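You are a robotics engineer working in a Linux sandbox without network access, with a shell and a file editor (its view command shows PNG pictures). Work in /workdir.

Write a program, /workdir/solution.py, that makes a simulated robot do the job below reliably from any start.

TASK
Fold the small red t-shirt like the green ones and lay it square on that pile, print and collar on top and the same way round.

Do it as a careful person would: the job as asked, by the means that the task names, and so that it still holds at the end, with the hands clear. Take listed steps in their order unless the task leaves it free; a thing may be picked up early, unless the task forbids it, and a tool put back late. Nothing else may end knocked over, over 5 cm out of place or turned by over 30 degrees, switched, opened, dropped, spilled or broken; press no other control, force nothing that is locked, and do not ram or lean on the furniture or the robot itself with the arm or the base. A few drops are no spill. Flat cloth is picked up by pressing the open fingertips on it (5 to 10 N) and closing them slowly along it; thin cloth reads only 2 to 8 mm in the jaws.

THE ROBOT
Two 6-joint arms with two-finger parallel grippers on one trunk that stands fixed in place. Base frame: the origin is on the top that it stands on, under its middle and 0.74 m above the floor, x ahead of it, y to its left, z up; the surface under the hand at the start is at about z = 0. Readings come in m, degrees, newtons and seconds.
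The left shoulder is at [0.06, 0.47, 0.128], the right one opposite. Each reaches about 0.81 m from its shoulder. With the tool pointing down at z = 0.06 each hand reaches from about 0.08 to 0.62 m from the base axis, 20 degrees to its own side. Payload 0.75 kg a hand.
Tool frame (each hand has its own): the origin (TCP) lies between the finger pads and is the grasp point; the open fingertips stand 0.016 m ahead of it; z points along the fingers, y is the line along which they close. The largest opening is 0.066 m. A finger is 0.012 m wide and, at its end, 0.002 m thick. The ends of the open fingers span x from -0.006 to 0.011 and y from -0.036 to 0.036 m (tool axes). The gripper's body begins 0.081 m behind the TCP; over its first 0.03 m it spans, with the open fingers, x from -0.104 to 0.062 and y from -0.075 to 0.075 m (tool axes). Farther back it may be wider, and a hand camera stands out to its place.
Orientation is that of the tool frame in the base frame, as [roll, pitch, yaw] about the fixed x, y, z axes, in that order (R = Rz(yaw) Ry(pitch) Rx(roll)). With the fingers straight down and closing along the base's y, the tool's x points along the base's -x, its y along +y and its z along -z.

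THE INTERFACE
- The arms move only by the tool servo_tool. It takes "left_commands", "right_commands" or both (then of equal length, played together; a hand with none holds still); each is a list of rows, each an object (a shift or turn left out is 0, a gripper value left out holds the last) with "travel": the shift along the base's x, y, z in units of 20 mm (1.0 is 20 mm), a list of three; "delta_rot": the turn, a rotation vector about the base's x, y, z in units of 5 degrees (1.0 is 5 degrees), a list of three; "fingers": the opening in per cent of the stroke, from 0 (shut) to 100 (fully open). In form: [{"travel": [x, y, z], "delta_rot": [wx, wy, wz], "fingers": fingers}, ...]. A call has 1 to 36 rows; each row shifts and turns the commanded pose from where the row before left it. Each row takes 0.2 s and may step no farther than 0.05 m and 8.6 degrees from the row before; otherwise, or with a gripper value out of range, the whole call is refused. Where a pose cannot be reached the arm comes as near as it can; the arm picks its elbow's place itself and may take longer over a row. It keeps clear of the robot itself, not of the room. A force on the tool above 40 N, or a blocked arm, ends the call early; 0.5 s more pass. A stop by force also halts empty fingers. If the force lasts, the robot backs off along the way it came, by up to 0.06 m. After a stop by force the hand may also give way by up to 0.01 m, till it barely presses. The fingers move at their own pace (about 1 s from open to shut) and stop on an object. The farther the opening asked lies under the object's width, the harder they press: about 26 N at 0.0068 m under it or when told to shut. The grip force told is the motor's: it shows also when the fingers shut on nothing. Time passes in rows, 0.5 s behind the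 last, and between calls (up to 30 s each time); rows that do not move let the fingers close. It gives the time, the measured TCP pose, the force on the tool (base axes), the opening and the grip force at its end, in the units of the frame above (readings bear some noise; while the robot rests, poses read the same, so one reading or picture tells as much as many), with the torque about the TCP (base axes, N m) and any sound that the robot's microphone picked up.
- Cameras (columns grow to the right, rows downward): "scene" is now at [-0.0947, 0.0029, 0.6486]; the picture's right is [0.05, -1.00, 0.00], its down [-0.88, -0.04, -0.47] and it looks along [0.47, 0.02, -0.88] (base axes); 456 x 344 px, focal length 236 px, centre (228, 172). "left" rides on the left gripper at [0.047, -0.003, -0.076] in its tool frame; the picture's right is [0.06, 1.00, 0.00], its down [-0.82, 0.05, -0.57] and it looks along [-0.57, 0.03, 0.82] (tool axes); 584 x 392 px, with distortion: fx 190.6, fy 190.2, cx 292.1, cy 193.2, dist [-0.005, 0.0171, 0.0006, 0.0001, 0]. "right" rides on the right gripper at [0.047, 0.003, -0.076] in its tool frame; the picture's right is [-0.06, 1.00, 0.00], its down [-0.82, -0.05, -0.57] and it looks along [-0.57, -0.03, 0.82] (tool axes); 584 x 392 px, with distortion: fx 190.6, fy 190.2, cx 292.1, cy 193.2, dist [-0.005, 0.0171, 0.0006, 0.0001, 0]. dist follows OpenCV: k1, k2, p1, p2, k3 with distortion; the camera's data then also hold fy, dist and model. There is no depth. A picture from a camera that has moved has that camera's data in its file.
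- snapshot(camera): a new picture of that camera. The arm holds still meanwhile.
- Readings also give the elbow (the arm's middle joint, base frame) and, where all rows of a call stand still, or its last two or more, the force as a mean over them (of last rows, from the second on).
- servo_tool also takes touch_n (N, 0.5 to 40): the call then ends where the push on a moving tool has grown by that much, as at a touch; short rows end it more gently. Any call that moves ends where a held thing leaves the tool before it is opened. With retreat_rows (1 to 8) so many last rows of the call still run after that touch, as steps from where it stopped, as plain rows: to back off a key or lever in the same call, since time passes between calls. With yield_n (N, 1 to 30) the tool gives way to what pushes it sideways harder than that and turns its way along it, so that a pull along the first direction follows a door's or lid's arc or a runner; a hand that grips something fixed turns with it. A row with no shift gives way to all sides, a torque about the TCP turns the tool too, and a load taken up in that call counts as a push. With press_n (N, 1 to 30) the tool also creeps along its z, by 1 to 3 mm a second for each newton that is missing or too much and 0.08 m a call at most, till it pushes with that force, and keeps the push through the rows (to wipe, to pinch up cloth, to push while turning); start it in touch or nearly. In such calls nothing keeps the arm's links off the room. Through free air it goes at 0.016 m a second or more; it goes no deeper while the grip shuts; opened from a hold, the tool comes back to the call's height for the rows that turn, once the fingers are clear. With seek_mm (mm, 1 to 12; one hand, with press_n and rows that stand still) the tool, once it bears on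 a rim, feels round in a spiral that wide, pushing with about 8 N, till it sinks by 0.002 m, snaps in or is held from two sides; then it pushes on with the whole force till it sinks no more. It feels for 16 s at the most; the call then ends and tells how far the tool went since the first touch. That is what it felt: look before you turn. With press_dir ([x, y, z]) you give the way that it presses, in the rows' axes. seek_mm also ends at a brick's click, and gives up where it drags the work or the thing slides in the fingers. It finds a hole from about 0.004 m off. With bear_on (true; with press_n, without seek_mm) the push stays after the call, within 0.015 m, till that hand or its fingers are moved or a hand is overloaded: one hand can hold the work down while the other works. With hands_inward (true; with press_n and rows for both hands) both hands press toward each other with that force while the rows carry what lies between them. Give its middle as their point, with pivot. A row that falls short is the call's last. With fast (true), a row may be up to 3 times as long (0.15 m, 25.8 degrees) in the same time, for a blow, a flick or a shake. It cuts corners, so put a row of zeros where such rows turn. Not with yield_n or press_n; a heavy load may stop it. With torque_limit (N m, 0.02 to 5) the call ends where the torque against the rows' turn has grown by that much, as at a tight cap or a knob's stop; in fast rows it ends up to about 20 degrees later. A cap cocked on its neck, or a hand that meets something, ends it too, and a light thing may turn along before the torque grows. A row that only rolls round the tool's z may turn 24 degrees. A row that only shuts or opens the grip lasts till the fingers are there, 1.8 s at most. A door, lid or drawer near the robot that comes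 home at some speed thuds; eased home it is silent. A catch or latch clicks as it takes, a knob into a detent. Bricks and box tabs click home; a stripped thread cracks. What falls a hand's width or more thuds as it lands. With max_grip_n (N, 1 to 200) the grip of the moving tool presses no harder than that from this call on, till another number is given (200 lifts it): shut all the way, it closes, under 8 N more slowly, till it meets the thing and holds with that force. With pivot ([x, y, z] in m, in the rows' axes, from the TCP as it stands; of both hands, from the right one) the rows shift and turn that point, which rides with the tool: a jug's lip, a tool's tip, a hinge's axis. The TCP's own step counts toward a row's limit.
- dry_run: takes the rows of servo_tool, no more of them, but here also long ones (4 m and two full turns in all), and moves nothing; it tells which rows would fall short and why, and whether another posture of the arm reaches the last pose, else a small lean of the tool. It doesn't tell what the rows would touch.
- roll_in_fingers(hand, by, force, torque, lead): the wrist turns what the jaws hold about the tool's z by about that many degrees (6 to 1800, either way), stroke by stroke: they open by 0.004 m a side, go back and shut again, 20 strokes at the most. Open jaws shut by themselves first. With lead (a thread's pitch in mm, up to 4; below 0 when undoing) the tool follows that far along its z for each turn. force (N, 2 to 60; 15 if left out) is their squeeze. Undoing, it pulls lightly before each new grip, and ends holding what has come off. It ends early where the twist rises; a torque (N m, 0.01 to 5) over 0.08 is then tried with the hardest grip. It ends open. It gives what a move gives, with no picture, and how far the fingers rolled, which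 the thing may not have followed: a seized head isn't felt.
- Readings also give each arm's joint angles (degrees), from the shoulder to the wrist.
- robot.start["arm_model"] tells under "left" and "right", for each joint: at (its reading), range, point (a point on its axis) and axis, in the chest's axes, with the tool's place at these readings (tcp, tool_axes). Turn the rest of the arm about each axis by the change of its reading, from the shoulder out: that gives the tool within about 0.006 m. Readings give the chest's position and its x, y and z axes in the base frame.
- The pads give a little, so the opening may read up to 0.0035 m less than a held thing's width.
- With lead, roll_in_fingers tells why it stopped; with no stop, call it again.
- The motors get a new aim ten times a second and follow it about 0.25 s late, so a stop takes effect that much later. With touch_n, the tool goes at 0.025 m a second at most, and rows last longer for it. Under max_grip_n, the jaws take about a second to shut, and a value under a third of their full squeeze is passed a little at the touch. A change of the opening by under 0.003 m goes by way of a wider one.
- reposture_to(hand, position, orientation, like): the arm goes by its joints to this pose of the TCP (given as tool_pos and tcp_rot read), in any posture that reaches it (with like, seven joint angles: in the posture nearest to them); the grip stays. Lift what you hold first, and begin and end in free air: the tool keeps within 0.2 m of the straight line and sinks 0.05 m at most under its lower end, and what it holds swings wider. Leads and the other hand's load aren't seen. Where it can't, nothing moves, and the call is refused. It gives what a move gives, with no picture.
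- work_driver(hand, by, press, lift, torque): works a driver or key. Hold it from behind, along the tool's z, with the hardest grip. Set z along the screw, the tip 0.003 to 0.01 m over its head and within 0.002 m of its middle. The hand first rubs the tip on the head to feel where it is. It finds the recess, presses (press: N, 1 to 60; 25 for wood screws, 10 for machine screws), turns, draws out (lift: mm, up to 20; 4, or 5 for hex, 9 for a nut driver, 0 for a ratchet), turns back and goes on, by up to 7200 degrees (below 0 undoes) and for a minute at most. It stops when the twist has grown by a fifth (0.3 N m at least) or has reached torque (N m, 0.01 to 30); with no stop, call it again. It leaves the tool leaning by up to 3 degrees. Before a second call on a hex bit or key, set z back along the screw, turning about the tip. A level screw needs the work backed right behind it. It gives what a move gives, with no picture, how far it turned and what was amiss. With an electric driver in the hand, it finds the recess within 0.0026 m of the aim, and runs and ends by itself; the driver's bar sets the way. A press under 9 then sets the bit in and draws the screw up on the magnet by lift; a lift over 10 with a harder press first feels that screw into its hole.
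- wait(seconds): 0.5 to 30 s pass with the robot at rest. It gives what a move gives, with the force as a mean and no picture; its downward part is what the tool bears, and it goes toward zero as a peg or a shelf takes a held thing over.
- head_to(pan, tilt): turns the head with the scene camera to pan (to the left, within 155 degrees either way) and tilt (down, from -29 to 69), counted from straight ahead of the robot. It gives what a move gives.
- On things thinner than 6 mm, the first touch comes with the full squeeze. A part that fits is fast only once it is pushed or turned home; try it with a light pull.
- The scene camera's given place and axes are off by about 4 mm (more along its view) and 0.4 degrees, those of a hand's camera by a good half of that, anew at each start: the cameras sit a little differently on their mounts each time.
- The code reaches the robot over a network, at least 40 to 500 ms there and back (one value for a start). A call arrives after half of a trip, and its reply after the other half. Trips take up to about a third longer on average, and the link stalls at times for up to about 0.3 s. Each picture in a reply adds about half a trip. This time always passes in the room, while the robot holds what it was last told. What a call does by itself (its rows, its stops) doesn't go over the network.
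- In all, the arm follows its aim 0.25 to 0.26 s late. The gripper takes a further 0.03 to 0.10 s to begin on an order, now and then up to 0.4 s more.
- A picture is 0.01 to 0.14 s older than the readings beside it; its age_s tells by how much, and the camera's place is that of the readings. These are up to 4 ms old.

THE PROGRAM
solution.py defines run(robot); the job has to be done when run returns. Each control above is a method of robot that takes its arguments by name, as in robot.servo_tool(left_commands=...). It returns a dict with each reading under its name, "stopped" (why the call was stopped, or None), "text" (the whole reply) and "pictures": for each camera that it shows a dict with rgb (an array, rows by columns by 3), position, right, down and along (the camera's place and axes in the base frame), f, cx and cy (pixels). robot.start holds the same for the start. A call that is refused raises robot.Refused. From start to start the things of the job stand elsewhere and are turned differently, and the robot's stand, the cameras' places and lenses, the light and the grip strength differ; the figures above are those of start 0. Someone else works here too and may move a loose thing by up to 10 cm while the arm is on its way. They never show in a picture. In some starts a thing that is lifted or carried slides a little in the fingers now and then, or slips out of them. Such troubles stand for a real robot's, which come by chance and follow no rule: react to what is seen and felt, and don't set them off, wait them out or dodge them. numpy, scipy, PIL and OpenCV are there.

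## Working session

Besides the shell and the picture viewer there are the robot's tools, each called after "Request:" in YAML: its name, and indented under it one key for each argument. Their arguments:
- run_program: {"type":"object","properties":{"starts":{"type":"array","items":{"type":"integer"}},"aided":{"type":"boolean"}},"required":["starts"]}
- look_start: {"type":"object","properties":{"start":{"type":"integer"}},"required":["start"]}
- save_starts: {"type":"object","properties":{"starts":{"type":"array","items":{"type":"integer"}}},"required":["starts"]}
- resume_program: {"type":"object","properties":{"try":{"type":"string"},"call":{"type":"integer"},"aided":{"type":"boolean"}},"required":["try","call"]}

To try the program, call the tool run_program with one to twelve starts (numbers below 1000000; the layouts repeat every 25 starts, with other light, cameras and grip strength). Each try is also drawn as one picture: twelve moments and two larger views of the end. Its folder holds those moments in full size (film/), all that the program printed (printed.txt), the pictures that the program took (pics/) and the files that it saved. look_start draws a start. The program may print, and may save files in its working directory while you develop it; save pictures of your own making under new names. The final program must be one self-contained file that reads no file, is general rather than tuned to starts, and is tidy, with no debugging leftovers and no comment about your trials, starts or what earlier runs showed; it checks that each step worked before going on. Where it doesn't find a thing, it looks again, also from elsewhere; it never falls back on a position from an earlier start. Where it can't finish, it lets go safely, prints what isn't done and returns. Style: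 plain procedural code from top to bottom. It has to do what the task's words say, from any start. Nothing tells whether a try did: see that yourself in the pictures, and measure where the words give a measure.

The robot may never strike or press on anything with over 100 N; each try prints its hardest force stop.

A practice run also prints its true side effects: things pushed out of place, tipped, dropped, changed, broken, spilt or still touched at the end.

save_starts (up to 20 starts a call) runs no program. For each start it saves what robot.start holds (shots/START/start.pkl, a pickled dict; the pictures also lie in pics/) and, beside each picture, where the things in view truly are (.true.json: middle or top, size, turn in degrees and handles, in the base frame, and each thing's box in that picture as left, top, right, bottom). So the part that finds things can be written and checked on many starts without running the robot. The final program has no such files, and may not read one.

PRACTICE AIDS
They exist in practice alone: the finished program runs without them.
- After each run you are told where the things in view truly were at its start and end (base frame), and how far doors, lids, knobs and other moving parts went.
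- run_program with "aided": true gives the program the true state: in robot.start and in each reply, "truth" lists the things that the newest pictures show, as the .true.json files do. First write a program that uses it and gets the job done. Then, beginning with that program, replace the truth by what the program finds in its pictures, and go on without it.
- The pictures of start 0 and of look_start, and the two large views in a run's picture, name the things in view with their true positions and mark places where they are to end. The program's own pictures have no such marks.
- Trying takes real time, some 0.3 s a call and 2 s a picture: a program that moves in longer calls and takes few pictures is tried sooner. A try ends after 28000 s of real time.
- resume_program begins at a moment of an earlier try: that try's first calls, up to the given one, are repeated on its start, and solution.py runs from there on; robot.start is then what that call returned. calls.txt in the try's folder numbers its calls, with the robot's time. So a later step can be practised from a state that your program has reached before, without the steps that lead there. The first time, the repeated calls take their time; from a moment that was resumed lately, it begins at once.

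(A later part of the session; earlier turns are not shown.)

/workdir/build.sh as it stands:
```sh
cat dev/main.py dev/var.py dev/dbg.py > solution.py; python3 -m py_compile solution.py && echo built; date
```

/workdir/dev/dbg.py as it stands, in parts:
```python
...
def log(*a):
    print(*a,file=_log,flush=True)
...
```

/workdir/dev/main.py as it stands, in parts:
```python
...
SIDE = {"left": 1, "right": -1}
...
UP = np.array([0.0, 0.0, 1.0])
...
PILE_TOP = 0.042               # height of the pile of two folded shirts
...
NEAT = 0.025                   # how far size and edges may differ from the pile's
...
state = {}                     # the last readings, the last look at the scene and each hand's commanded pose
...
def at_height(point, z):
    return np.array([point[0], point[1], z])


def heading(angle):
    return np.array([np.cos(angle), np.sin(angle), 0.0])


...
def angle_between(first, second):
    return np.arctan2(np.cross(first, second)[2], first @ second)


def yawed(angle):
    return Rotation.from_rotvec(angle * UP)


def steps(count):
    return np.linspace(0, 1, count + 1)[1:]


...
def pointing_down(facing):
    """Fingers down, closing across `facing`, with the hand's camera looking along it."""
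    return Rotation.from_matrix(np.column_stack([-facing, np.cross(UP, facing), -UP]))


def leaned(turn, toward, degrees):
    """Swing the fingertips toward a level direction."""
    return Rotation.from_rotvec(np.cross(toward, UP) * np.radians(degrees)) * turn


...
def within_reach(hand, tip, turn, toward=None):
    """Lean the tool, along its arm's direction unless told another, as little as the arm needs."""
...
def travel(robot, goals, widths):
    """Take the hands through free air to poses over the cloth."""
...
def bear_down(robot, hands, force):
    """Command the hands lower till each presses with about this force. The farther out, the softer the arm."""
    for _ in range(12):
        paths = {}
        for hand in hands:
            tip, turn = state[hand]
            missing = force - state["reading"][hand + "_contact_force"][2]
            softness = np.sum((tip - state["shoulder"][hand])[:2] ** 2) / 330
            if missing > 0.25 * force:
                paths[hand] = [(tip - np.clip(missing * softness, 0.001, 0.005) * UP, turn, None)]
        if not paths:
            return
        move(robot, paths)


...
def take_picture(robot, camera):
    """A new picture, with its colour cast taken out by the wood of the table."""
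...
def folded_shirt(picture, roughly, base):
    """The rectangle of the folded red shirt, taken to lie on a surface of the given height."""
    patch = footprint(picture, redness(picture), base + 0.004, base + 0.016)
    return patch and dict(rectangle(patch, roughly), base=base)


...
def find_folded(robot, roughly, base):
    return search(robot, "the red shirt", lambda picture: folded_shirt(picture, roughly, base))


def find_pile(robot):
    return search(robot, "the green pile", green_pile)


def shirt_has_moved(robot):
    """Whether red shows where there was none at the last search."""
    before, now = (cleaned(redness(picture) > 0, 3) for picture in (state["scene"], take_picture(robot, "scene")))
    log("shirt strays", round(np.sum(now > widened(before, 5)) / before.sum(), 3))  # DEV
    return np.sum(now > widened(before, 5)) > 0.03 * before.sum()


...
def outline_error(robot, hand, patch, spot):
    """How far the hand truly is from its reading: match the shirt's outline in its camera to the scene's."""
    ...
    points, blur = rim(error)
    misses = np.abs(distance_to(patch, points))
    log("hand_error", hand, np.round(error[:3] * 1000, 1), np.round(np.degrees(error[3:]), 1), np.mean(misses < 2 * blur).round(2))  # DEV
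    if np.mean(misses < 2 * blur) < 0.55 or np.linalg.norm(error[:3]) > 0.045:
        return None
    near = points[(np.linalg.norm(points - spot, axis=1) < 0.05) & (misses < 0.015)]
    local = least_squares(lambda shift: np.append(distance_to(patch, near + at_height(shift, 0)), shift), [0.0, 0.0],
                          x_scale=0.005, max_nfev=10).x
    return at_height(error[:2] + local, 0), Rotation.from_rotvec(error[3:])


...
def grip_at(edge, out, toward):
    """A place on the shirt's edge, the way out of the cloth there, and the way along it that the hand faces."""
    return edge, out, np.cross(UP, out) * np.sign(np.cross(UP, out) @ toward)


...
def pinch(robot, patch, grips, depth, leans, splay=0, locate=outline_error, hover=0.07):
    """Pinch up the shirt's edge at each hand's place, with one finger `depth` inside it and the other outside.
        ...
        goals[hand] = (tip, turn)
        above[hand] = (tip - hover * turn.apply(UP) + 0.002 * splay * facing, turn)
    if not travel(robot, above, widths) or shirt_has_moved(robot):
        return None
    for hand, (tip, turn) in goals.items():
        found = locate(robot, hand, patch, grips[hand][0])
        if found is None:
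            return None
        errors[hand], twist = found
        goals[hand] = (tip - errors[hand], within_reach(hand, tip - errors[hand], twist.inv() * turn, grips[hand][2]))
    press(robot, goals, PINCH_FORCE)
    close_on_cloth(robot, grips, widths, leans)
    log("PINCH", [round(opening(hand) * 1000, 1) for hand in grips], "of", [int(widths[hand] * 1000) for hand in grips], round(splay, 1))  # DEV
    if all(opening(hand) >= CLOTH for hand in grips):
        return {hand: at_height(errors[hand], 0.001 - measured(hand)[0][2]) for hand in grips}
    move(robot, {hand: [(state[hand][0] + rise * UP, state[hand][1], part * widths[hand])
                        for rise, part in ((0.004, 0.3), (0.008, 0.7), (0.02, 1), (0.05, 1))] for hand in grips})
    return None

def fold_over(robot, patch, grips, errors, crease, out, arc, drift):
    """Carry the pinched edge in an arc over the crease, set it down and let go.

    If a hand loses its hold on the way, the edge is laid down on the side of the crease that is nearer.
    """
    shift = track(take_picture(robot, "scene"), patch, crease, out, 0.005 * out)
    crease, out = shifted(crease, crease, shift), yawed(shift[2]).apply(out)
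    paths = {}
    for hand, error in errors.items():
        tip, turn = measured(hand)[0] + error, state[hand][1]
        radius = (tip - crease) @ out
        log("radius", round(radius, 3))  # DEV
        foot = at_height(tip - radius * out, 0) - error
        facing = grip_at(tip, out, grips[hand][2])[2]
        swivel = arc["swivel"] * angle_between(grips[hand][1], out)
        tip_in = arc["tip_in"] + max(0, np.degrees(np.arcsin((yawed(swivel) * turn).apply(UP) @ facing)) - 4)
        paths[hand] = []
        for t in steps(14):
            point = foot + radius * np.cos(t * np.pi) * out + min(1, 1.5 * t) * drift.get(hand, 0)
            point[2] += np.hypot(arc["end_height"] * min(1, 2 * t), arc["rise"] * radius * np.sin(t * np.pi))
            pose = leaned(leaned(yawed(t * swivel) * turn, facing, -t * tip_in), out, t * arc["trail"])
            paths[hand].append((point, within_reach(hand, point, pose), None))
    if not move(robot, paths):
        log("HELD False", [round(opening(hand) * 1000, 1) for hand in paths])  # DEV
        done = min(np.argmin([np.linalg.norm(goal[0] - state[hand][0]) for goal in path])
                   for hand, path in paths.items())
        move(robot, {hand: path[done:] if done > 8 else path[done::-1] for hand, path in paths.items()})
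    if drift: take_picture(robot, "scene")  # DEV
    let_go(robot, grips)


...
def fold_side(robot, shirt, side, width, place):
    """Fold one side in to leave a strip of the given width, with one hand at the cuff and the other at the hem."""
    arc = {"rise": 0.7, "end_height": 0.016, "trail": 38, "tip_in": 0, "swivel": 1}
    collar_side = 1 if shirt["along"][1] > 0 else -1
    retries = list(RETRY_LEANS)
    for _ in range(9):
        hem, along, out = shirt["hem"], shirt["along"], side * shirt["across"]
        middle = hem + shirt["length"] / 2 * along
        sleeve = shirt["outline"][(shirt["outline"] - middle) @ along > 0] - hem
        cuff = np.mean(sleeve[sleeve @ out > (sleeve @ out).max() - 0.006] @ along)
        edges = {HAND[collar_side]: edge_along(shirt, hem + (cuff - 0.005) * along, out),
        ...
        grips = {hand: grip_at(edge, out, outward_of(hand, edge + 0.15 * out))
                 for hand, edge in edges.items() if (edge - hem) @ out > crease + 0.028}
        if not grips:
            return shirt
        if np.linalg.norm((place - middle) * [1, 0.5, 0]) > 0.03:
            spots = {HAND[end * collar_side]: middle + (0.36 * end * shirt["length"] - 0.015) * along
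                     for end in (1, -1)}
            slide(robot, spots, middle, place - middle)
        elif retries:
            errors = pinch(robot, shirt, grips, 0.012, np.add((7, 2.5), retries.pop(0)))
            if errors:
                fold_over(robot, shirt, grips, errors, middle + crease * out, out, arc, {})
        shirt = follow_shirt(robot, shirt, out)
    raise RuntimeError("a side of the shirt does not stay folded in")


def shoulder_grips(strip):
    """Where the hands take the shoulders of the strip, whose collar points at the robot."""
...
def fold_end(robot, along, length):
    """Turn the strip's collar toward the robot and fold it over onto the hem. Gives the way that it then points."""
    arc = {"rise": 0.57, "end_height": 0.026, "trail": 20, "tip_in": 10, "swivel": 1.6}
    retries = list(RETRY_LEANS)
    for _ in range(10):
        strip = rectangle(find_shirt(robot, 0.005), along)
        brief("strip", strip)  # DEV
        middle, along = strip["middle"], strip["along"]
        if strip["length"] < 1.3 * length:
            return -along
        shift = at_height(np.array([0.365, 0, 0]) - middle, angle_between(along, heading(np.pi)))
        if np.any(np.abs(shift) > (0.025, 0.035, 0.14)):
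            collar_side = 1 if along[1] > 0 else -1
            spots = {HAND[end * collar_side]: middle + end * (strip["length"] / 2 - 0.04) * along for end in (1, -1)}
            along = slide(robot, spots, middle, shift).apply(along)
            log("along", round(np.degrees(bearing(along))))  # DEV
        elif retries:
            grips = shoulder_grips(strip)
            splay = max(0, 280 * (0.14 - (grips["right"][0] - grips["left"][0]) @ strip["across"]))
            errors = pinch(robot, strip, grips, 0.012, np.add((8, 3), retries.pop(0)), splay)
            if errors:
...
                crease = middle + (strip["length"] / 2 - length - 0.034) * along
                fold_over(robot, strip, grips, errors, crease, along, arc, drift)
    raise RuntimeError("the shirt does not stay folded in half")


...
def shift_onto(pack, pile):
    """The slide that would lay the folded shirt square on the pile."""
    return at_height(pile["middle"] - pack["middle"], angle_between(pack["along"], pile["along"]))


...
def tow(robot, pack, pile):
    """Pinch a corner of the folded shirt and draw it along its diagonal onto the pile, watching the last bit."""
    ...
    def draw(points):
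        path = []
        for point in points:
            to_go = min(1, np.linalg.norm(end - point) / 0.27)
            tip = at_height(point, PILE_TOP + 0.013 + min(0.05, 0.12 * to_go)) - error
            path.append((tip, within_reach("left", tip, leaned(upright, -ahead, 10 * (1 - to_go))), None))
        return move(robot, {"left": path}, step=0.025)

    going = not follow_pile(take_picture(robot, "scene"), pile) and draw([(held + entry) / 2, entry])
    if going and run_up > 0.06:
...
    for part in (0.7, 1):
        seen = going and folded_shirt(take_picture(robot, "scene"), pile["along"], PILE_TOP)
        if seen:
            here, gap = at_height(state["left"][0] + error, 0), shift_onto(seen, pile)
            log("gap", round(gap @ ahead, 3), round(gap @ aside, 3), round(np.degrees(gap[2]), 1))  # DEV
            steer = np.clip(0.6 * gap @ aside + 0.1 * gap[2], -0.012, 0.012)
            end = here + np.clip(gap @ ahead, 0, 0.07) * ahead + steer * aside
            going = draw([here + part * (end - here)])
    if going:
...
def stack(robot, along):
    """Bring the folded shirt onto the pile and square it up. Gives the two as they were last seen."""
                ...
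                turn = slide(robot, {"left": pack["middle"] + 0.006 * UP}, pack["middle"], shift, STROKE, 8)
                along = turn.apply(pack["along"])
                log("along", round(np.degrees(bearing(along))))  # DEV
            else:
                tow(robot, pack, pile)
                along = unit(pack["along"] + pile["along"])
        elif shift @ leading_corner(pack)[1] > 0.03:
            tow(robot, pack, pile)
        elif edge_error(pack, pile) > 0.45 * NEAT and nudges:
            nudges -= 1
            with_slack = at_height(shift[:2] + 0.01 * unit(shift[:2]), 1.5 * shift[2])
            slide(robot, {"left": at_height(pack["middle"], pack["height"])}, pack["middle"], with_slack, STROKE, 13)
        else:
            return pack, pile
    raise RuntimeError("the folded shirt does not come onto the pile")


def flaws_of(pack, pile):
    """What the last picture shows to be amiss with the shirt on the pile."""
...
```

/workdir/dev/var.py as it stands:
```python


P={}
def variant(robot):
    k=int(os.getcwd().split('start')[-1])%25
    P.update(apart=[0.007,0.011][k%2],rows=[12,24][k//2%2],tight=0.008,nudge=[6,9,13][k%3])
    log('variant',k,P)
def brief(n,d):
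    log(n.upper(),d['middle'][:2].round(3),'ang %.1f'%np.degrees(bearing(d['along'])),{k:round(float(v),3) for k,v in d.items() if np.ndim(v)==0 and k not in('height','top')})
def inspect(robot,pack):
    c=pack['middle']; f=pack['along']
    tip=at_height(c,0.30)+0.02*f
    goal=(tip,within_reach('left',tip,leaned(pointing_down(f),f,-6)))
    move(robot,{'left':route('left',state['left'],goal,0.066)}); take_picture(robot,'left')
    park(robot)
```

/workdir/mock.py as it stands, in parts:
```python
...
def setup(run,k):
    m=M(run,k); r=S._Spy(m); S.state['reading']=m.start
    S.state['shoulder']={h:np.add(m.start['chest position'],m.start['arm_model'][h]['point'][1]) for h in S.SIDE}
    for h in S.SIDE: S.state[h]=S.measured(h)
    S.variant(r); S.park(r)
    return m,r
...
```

```bash
cd /workdir; cp dev/main.py dev/main_025.py
python3 - <<'E'
s=open('dev/main.py').read()
def rep(a,b):
    global s
    assert s.count(a)==1,(a,s.count(a))
    s=s.replace(a,b)
rep('''    return at_height(error[:2] + local, 0), Rotation.from_rotvec(error[3:])''','''    return at_height(error[:2] + local, error[2]), Rotation.from_rotvec(error[3:])''')
rep('''        errors[hand], twist = found
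''','''        errors[hand], twist = at_height(found[0], 0), found[1]
''')
rep('''def fold_over(robot, patch, grips, errors, crease, out, arc, drift):
    """Carry the pinched edge in an arc over the crease, set it down and let go.

    If a hand''','''def carried(turn, grip, out, arc, t):
    """The tool's orientation when it has gone this part of a fold's arc."""
    facing = grip_at(grip[0], out, grip[2])[2]
    swivel = arc["swivel"] * angle_between(grip[1], out)
    tip_in = arc["tip_in"] + max(0, np.degrees(np.arcsin((yawed(swivel) * turn).apply(UP) @ facing)) - 4)
    return leaned(leaned(yawed(t * swivel) * turn, facing, -t * tip_in), out, t * arc["trail"])


def landing_errors(robot, patch, grips, crease, out, arc):
    """How far each hand truly is from its reading where a long fold will end, seen beforehand with empty hands."""
    spots, goals = {}, {}
    for hand, grip in grips.items():
        spots[hand] = grip[0] - 2 * (grip[0] - crease) @ out * out + 0.02 * (out + grip[2])
        turn = carried(pointing_down(grip[2]), grip, out, arc, 1)
        goals[hand] = (spots[hand] + 0.065 * UP, within_reach(hand, spots[hand] + arc["end_height"] * UP, turn))
    travel(robot, goals, dict.fromkeys(grips, 0.05))
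    if shirt_has_moved(robot):
        return None
    found = {hand: outline_error(robot, hand, patch, spots[hand]) for hand in grips}
    return {hand: found[hand][0] for hand in grips if found[hand]}


def fold_over(robot, patch, grips, errors, crease, out, arc):
    """Carry the pinched edge in an arc over the crease, set it down and let go.

    If a hand''')
rep('''        facing = grip_at(tip, out, grips[hand][2])[2]
        swivel = arc["swivel"] * angle_between(grips[hand][1], out)
        tip_in = arc["tip_in"] + max(0, np.degrees(np.arcsin((yawed(swivel) * turn).apply(UP) @ facing)) - 4)
        paths[hand] = []
        for t in steps(14):
            point = foot + radius * np.cos(t * np.pi) * out + min(1, 1.5 * t) * drift.get(hand, 0)
            point[2] += np.hypot(arc["end_height"] * min(1, 2 * t), arc["rise"] * radius * np.sin(t * np.pi))
            pose = leaned(leaned(yawed(t * swivel) * turn, facing, -t * tip_in), out, t * arc["trail"])
            paths[hand].append((point, within_reach(hand, point, pose), None))
''','''        drift = arc["drift"].get(hand, 0) * np.cross(UP, out)
        change = arc["landing"].get(hand, error) - error
        log("change", hand, (1000 * change).round(1), (1000 * error).round(1))  # DEV
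        paths[hand] = []
        for t in steps(14):
            point = foot + radius * np.cos(t * np.pi) * out + min(1, 1.5 * t) * drift
            point -= np.sin(t * np.pi / 2) ** 2 * change
            point[2] += np.hypot(arc["end_height"] * min(1, 2 * t), arc["rise"] * radius * np.sin(t * np.pi))
            paths[hand].append((point, within_reach(hand, point, carried(turn, grips[hand], out, arc, t)), None))
''')
rep('''    if drift: take_picture''','''    if arc["drift"]: take_picture''')
rep('''"trail": 38, "tip_in": 0, "swivel": 1}''','''"trail": 38, "tip_in": 0, "swivel": 1, "drift": {}, "landing": {}}''')
rep('''middle + crease * out, out, arc, {})''','''middle + crease * out, out, arc)''')
rep('''"trail": 20, "tip_in": 10, "swivel": 1.6}''','''"trail": 20, "tip_in": 10, "swivel": 1.6,
           "drift": {"left": -0.001, "right": 0.017}, "landing": None}''')
rep('''    for _ in range(10):
        strip = rectangle''','''    for _ in range(12):
        strip = rectangle''')
rep('''        if np.any(np.abs(shift) > (0.025, 0.035, 0.14)):
''','''        crease = middle + (strip["length"] / 2 - length - 0.034) * along
        if np.any(np.abs(shift) > (0.025, 0.035, 0.14)):
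''')
rep('''        elif retries:
            grips = shoulder_grips(strip)''','''        elif arc["landing"] is None:
            arc["landing"] = landing_errors(robot, strip, shoulder_grips(strip), crease, along, arc)
        elif retries:
            grips = shoulder_grips(strip)''')
rep('''                drift = {hand: (0.008 - 0.009 * side) * strip["across"] for hand, side in SIDE.items()}
                crease = middle + (strip["length"] / 2 - length - 0.034) * along
                fold_over(robot, strip, grips, errors, crease, along, arc, drift)
''','''                fold_over(robot, strip, grips, errors, crease, along, arc)
''')
rep('0.45 * NEAT','0.85 * NEAT')
rep('''        going = draw(np.linspace(entry, end - 0.035 * ahead, 13)[1:])
''','''        line = np.linspace(entry, end - 0.035 * ahead, 13)[1:]
        for a, b in ((0, 4), (4, 7), (7, 9)):  # DEV
            going = going and draw(line[a:b]); seen = folded_shirt(take_picture(robot, "scene"), pile["along"], PILE_TOP)  # DEV
            if seen: gap = shift_onto(seen, pile); log("mid", round(gap @ ahead, 3), round(gap @ aside, 3), round(np.degrees(gap[2]), 1))  # DEV
        going = going and draw(line[9:])
''')
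open('dev/main.py','w').write(s)
E
sh build.sh; mkdir -p /tmp/m_start1; python3 - <<'E'
import sys; sys.path.insert(0,'/workdir')
from mock import *
m,r=setup('013',5); ideal=lambda *a:(np.zeros(3),Ro.identity()); S.corner_error=ideal; S.outline_error=ideal; S.pinch.__defaults__=(0,ideal,0.07)
k=[k for k,v in m.R.items() if v[1]=='scene' and v[3]['left_tool_pos'][2]>0.27]; print(k)
m.seq=[k[7],k[7],k[8]]; print(t(lambda:S.fold_end(r,S.heading(np.pi),0.21)))
m.seq=k[9:]; print(t(lambda:S.flaws_of(*S.stack(r,S.heading(0)))))
S.state['reading']=m.r; m.seq=[106]; t(lambda:S.tow(r,S.find_folded(r,S.heading(0),0),S.find_pile(r)))
E
sed -n 5,32p /tmp/m_start1/log.txt | cut -c1-170
```

```text
built
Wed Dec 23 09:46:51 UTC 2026
[5, 6, 14, 32, 40, 58, 59, 68, 95, 96, 97, 105, 106, 133]
[ 0.99926239 -0.03840157 -0.        ]
[]
#4 head_to t=0.0 real=0 
#5 snapshot t=None real=0 scene 
STRIP [0.362 0.017] ang -179.4 {'length': 0.441, 'width': 0.168}
#6 servo_tool t=0.0 real=0 | l n=18 tip [603 109  70] lag [0 0 0] F [0, 0, 0] w 50.0 | r n=18 tip [602 -71  70] lag [0 0 0] F [0, 0, 0] w 50.0 
#7 snapshot t=None real=0 scene 
shirt strays 0.0
#8 servo_tool t=0.0 real=0 | l n=18 tip [380 420 300] lag [0 0 0] F [0, 0, 0] w 50.0 | r n=18 tip [ 380 -420  300] lag [0 0 0] F [0, 0, 0] w 50.0 
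#9 reposture_to t=0.0 real=0 | l n=0 tip [380 420 300] lag [0 0 0] F [0, 0, 0] w 50.0 
#10 reposture_to t=0.0 real=0 | r n=0 tip [ 380 -420  300] lag [0 0 0] F [0, 0, 0] w 50.0 
#11 snapshot t=None real=0 scene 
STRIP [0.362 0.017] ang -179.4 {'length': 0.441, 'width': 0.168}
#12 servo_tool t=0.0 real=0 | l n=18 tip [157  85  74] lag [0 0 0] F [0, 0, 0] w 42.0 | r n=18 tip [162 -55  74] lag [0 0 0] F [0, 0, 0] w 44.0 
#13 snapshot t=None real=0 scene 
shirt strays 0.0
#14 servo_tool t=0.0 real=0 | l n=6 tip [166  81   9] lag [0 0 0] F [0, 0, 0] w 42.0 | r n=6 tip [171 -52   9] lag [0 0 0] F [0, 0, 0] w 44.0 
#15 servo_tool t=0.0 real=0 | l n=1 tip [166  81   5] lag [0 0 0] F [0, 0, 0] w 42.0 | r n=1 tip [171 -52   4] lag [0 0 0] F [0, 0, 0] w 44.0 
#16 servo_tool t=0.0 real=0 | l n=1 tip [166  81   0] lag [0 0 0] F [0, 0, np.float64(5.7)] w 42.0 | r n=1 tip [171 -52  -1] lag [0 0 0] F [0, 0, np.float64(7.2)] w 44.0 
#17 servo_tool t=0.0 real=0 | l n=1 tip [166  81  -1] lag [0 0 0] F [0, 0, np.float64(8.2)] w 42.0 
#18 servo_tool t=0.0 real=0 | l n=10 tip [166  81  -3] lag [0 0 0] F [0, 0, np.float64(11.3)] w 2.0 | r n=10 tip [171 -52  -3] lag [0 0 0] F [0, 0, np.float64(10.5)] w 2.
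PINCH [2.0, 2.0] of [41, 44] 0
#19 snapshot t=None real=0 scene 
track [-0.005 -0.     0.   ] [ 0.001  0.    -0.002] 96 1.0
radius 0.22
change left [ 0.   0.  -4.5] [0.  0.  4.5]
radius 0.216
change right [ 0.  0. -4.] [0. 0. 4.]
#20 servo_tool t=0.0 real=0 | l n=18 tip [605  85  26] lag [0 0 0] F [0, 0, 0] w 2.0 | r n=18 tip [603 -66  26] lag [0 0 0] F [0, 0, 0] w 2.0 
#21 snapshot t=None real=0 scene 
```

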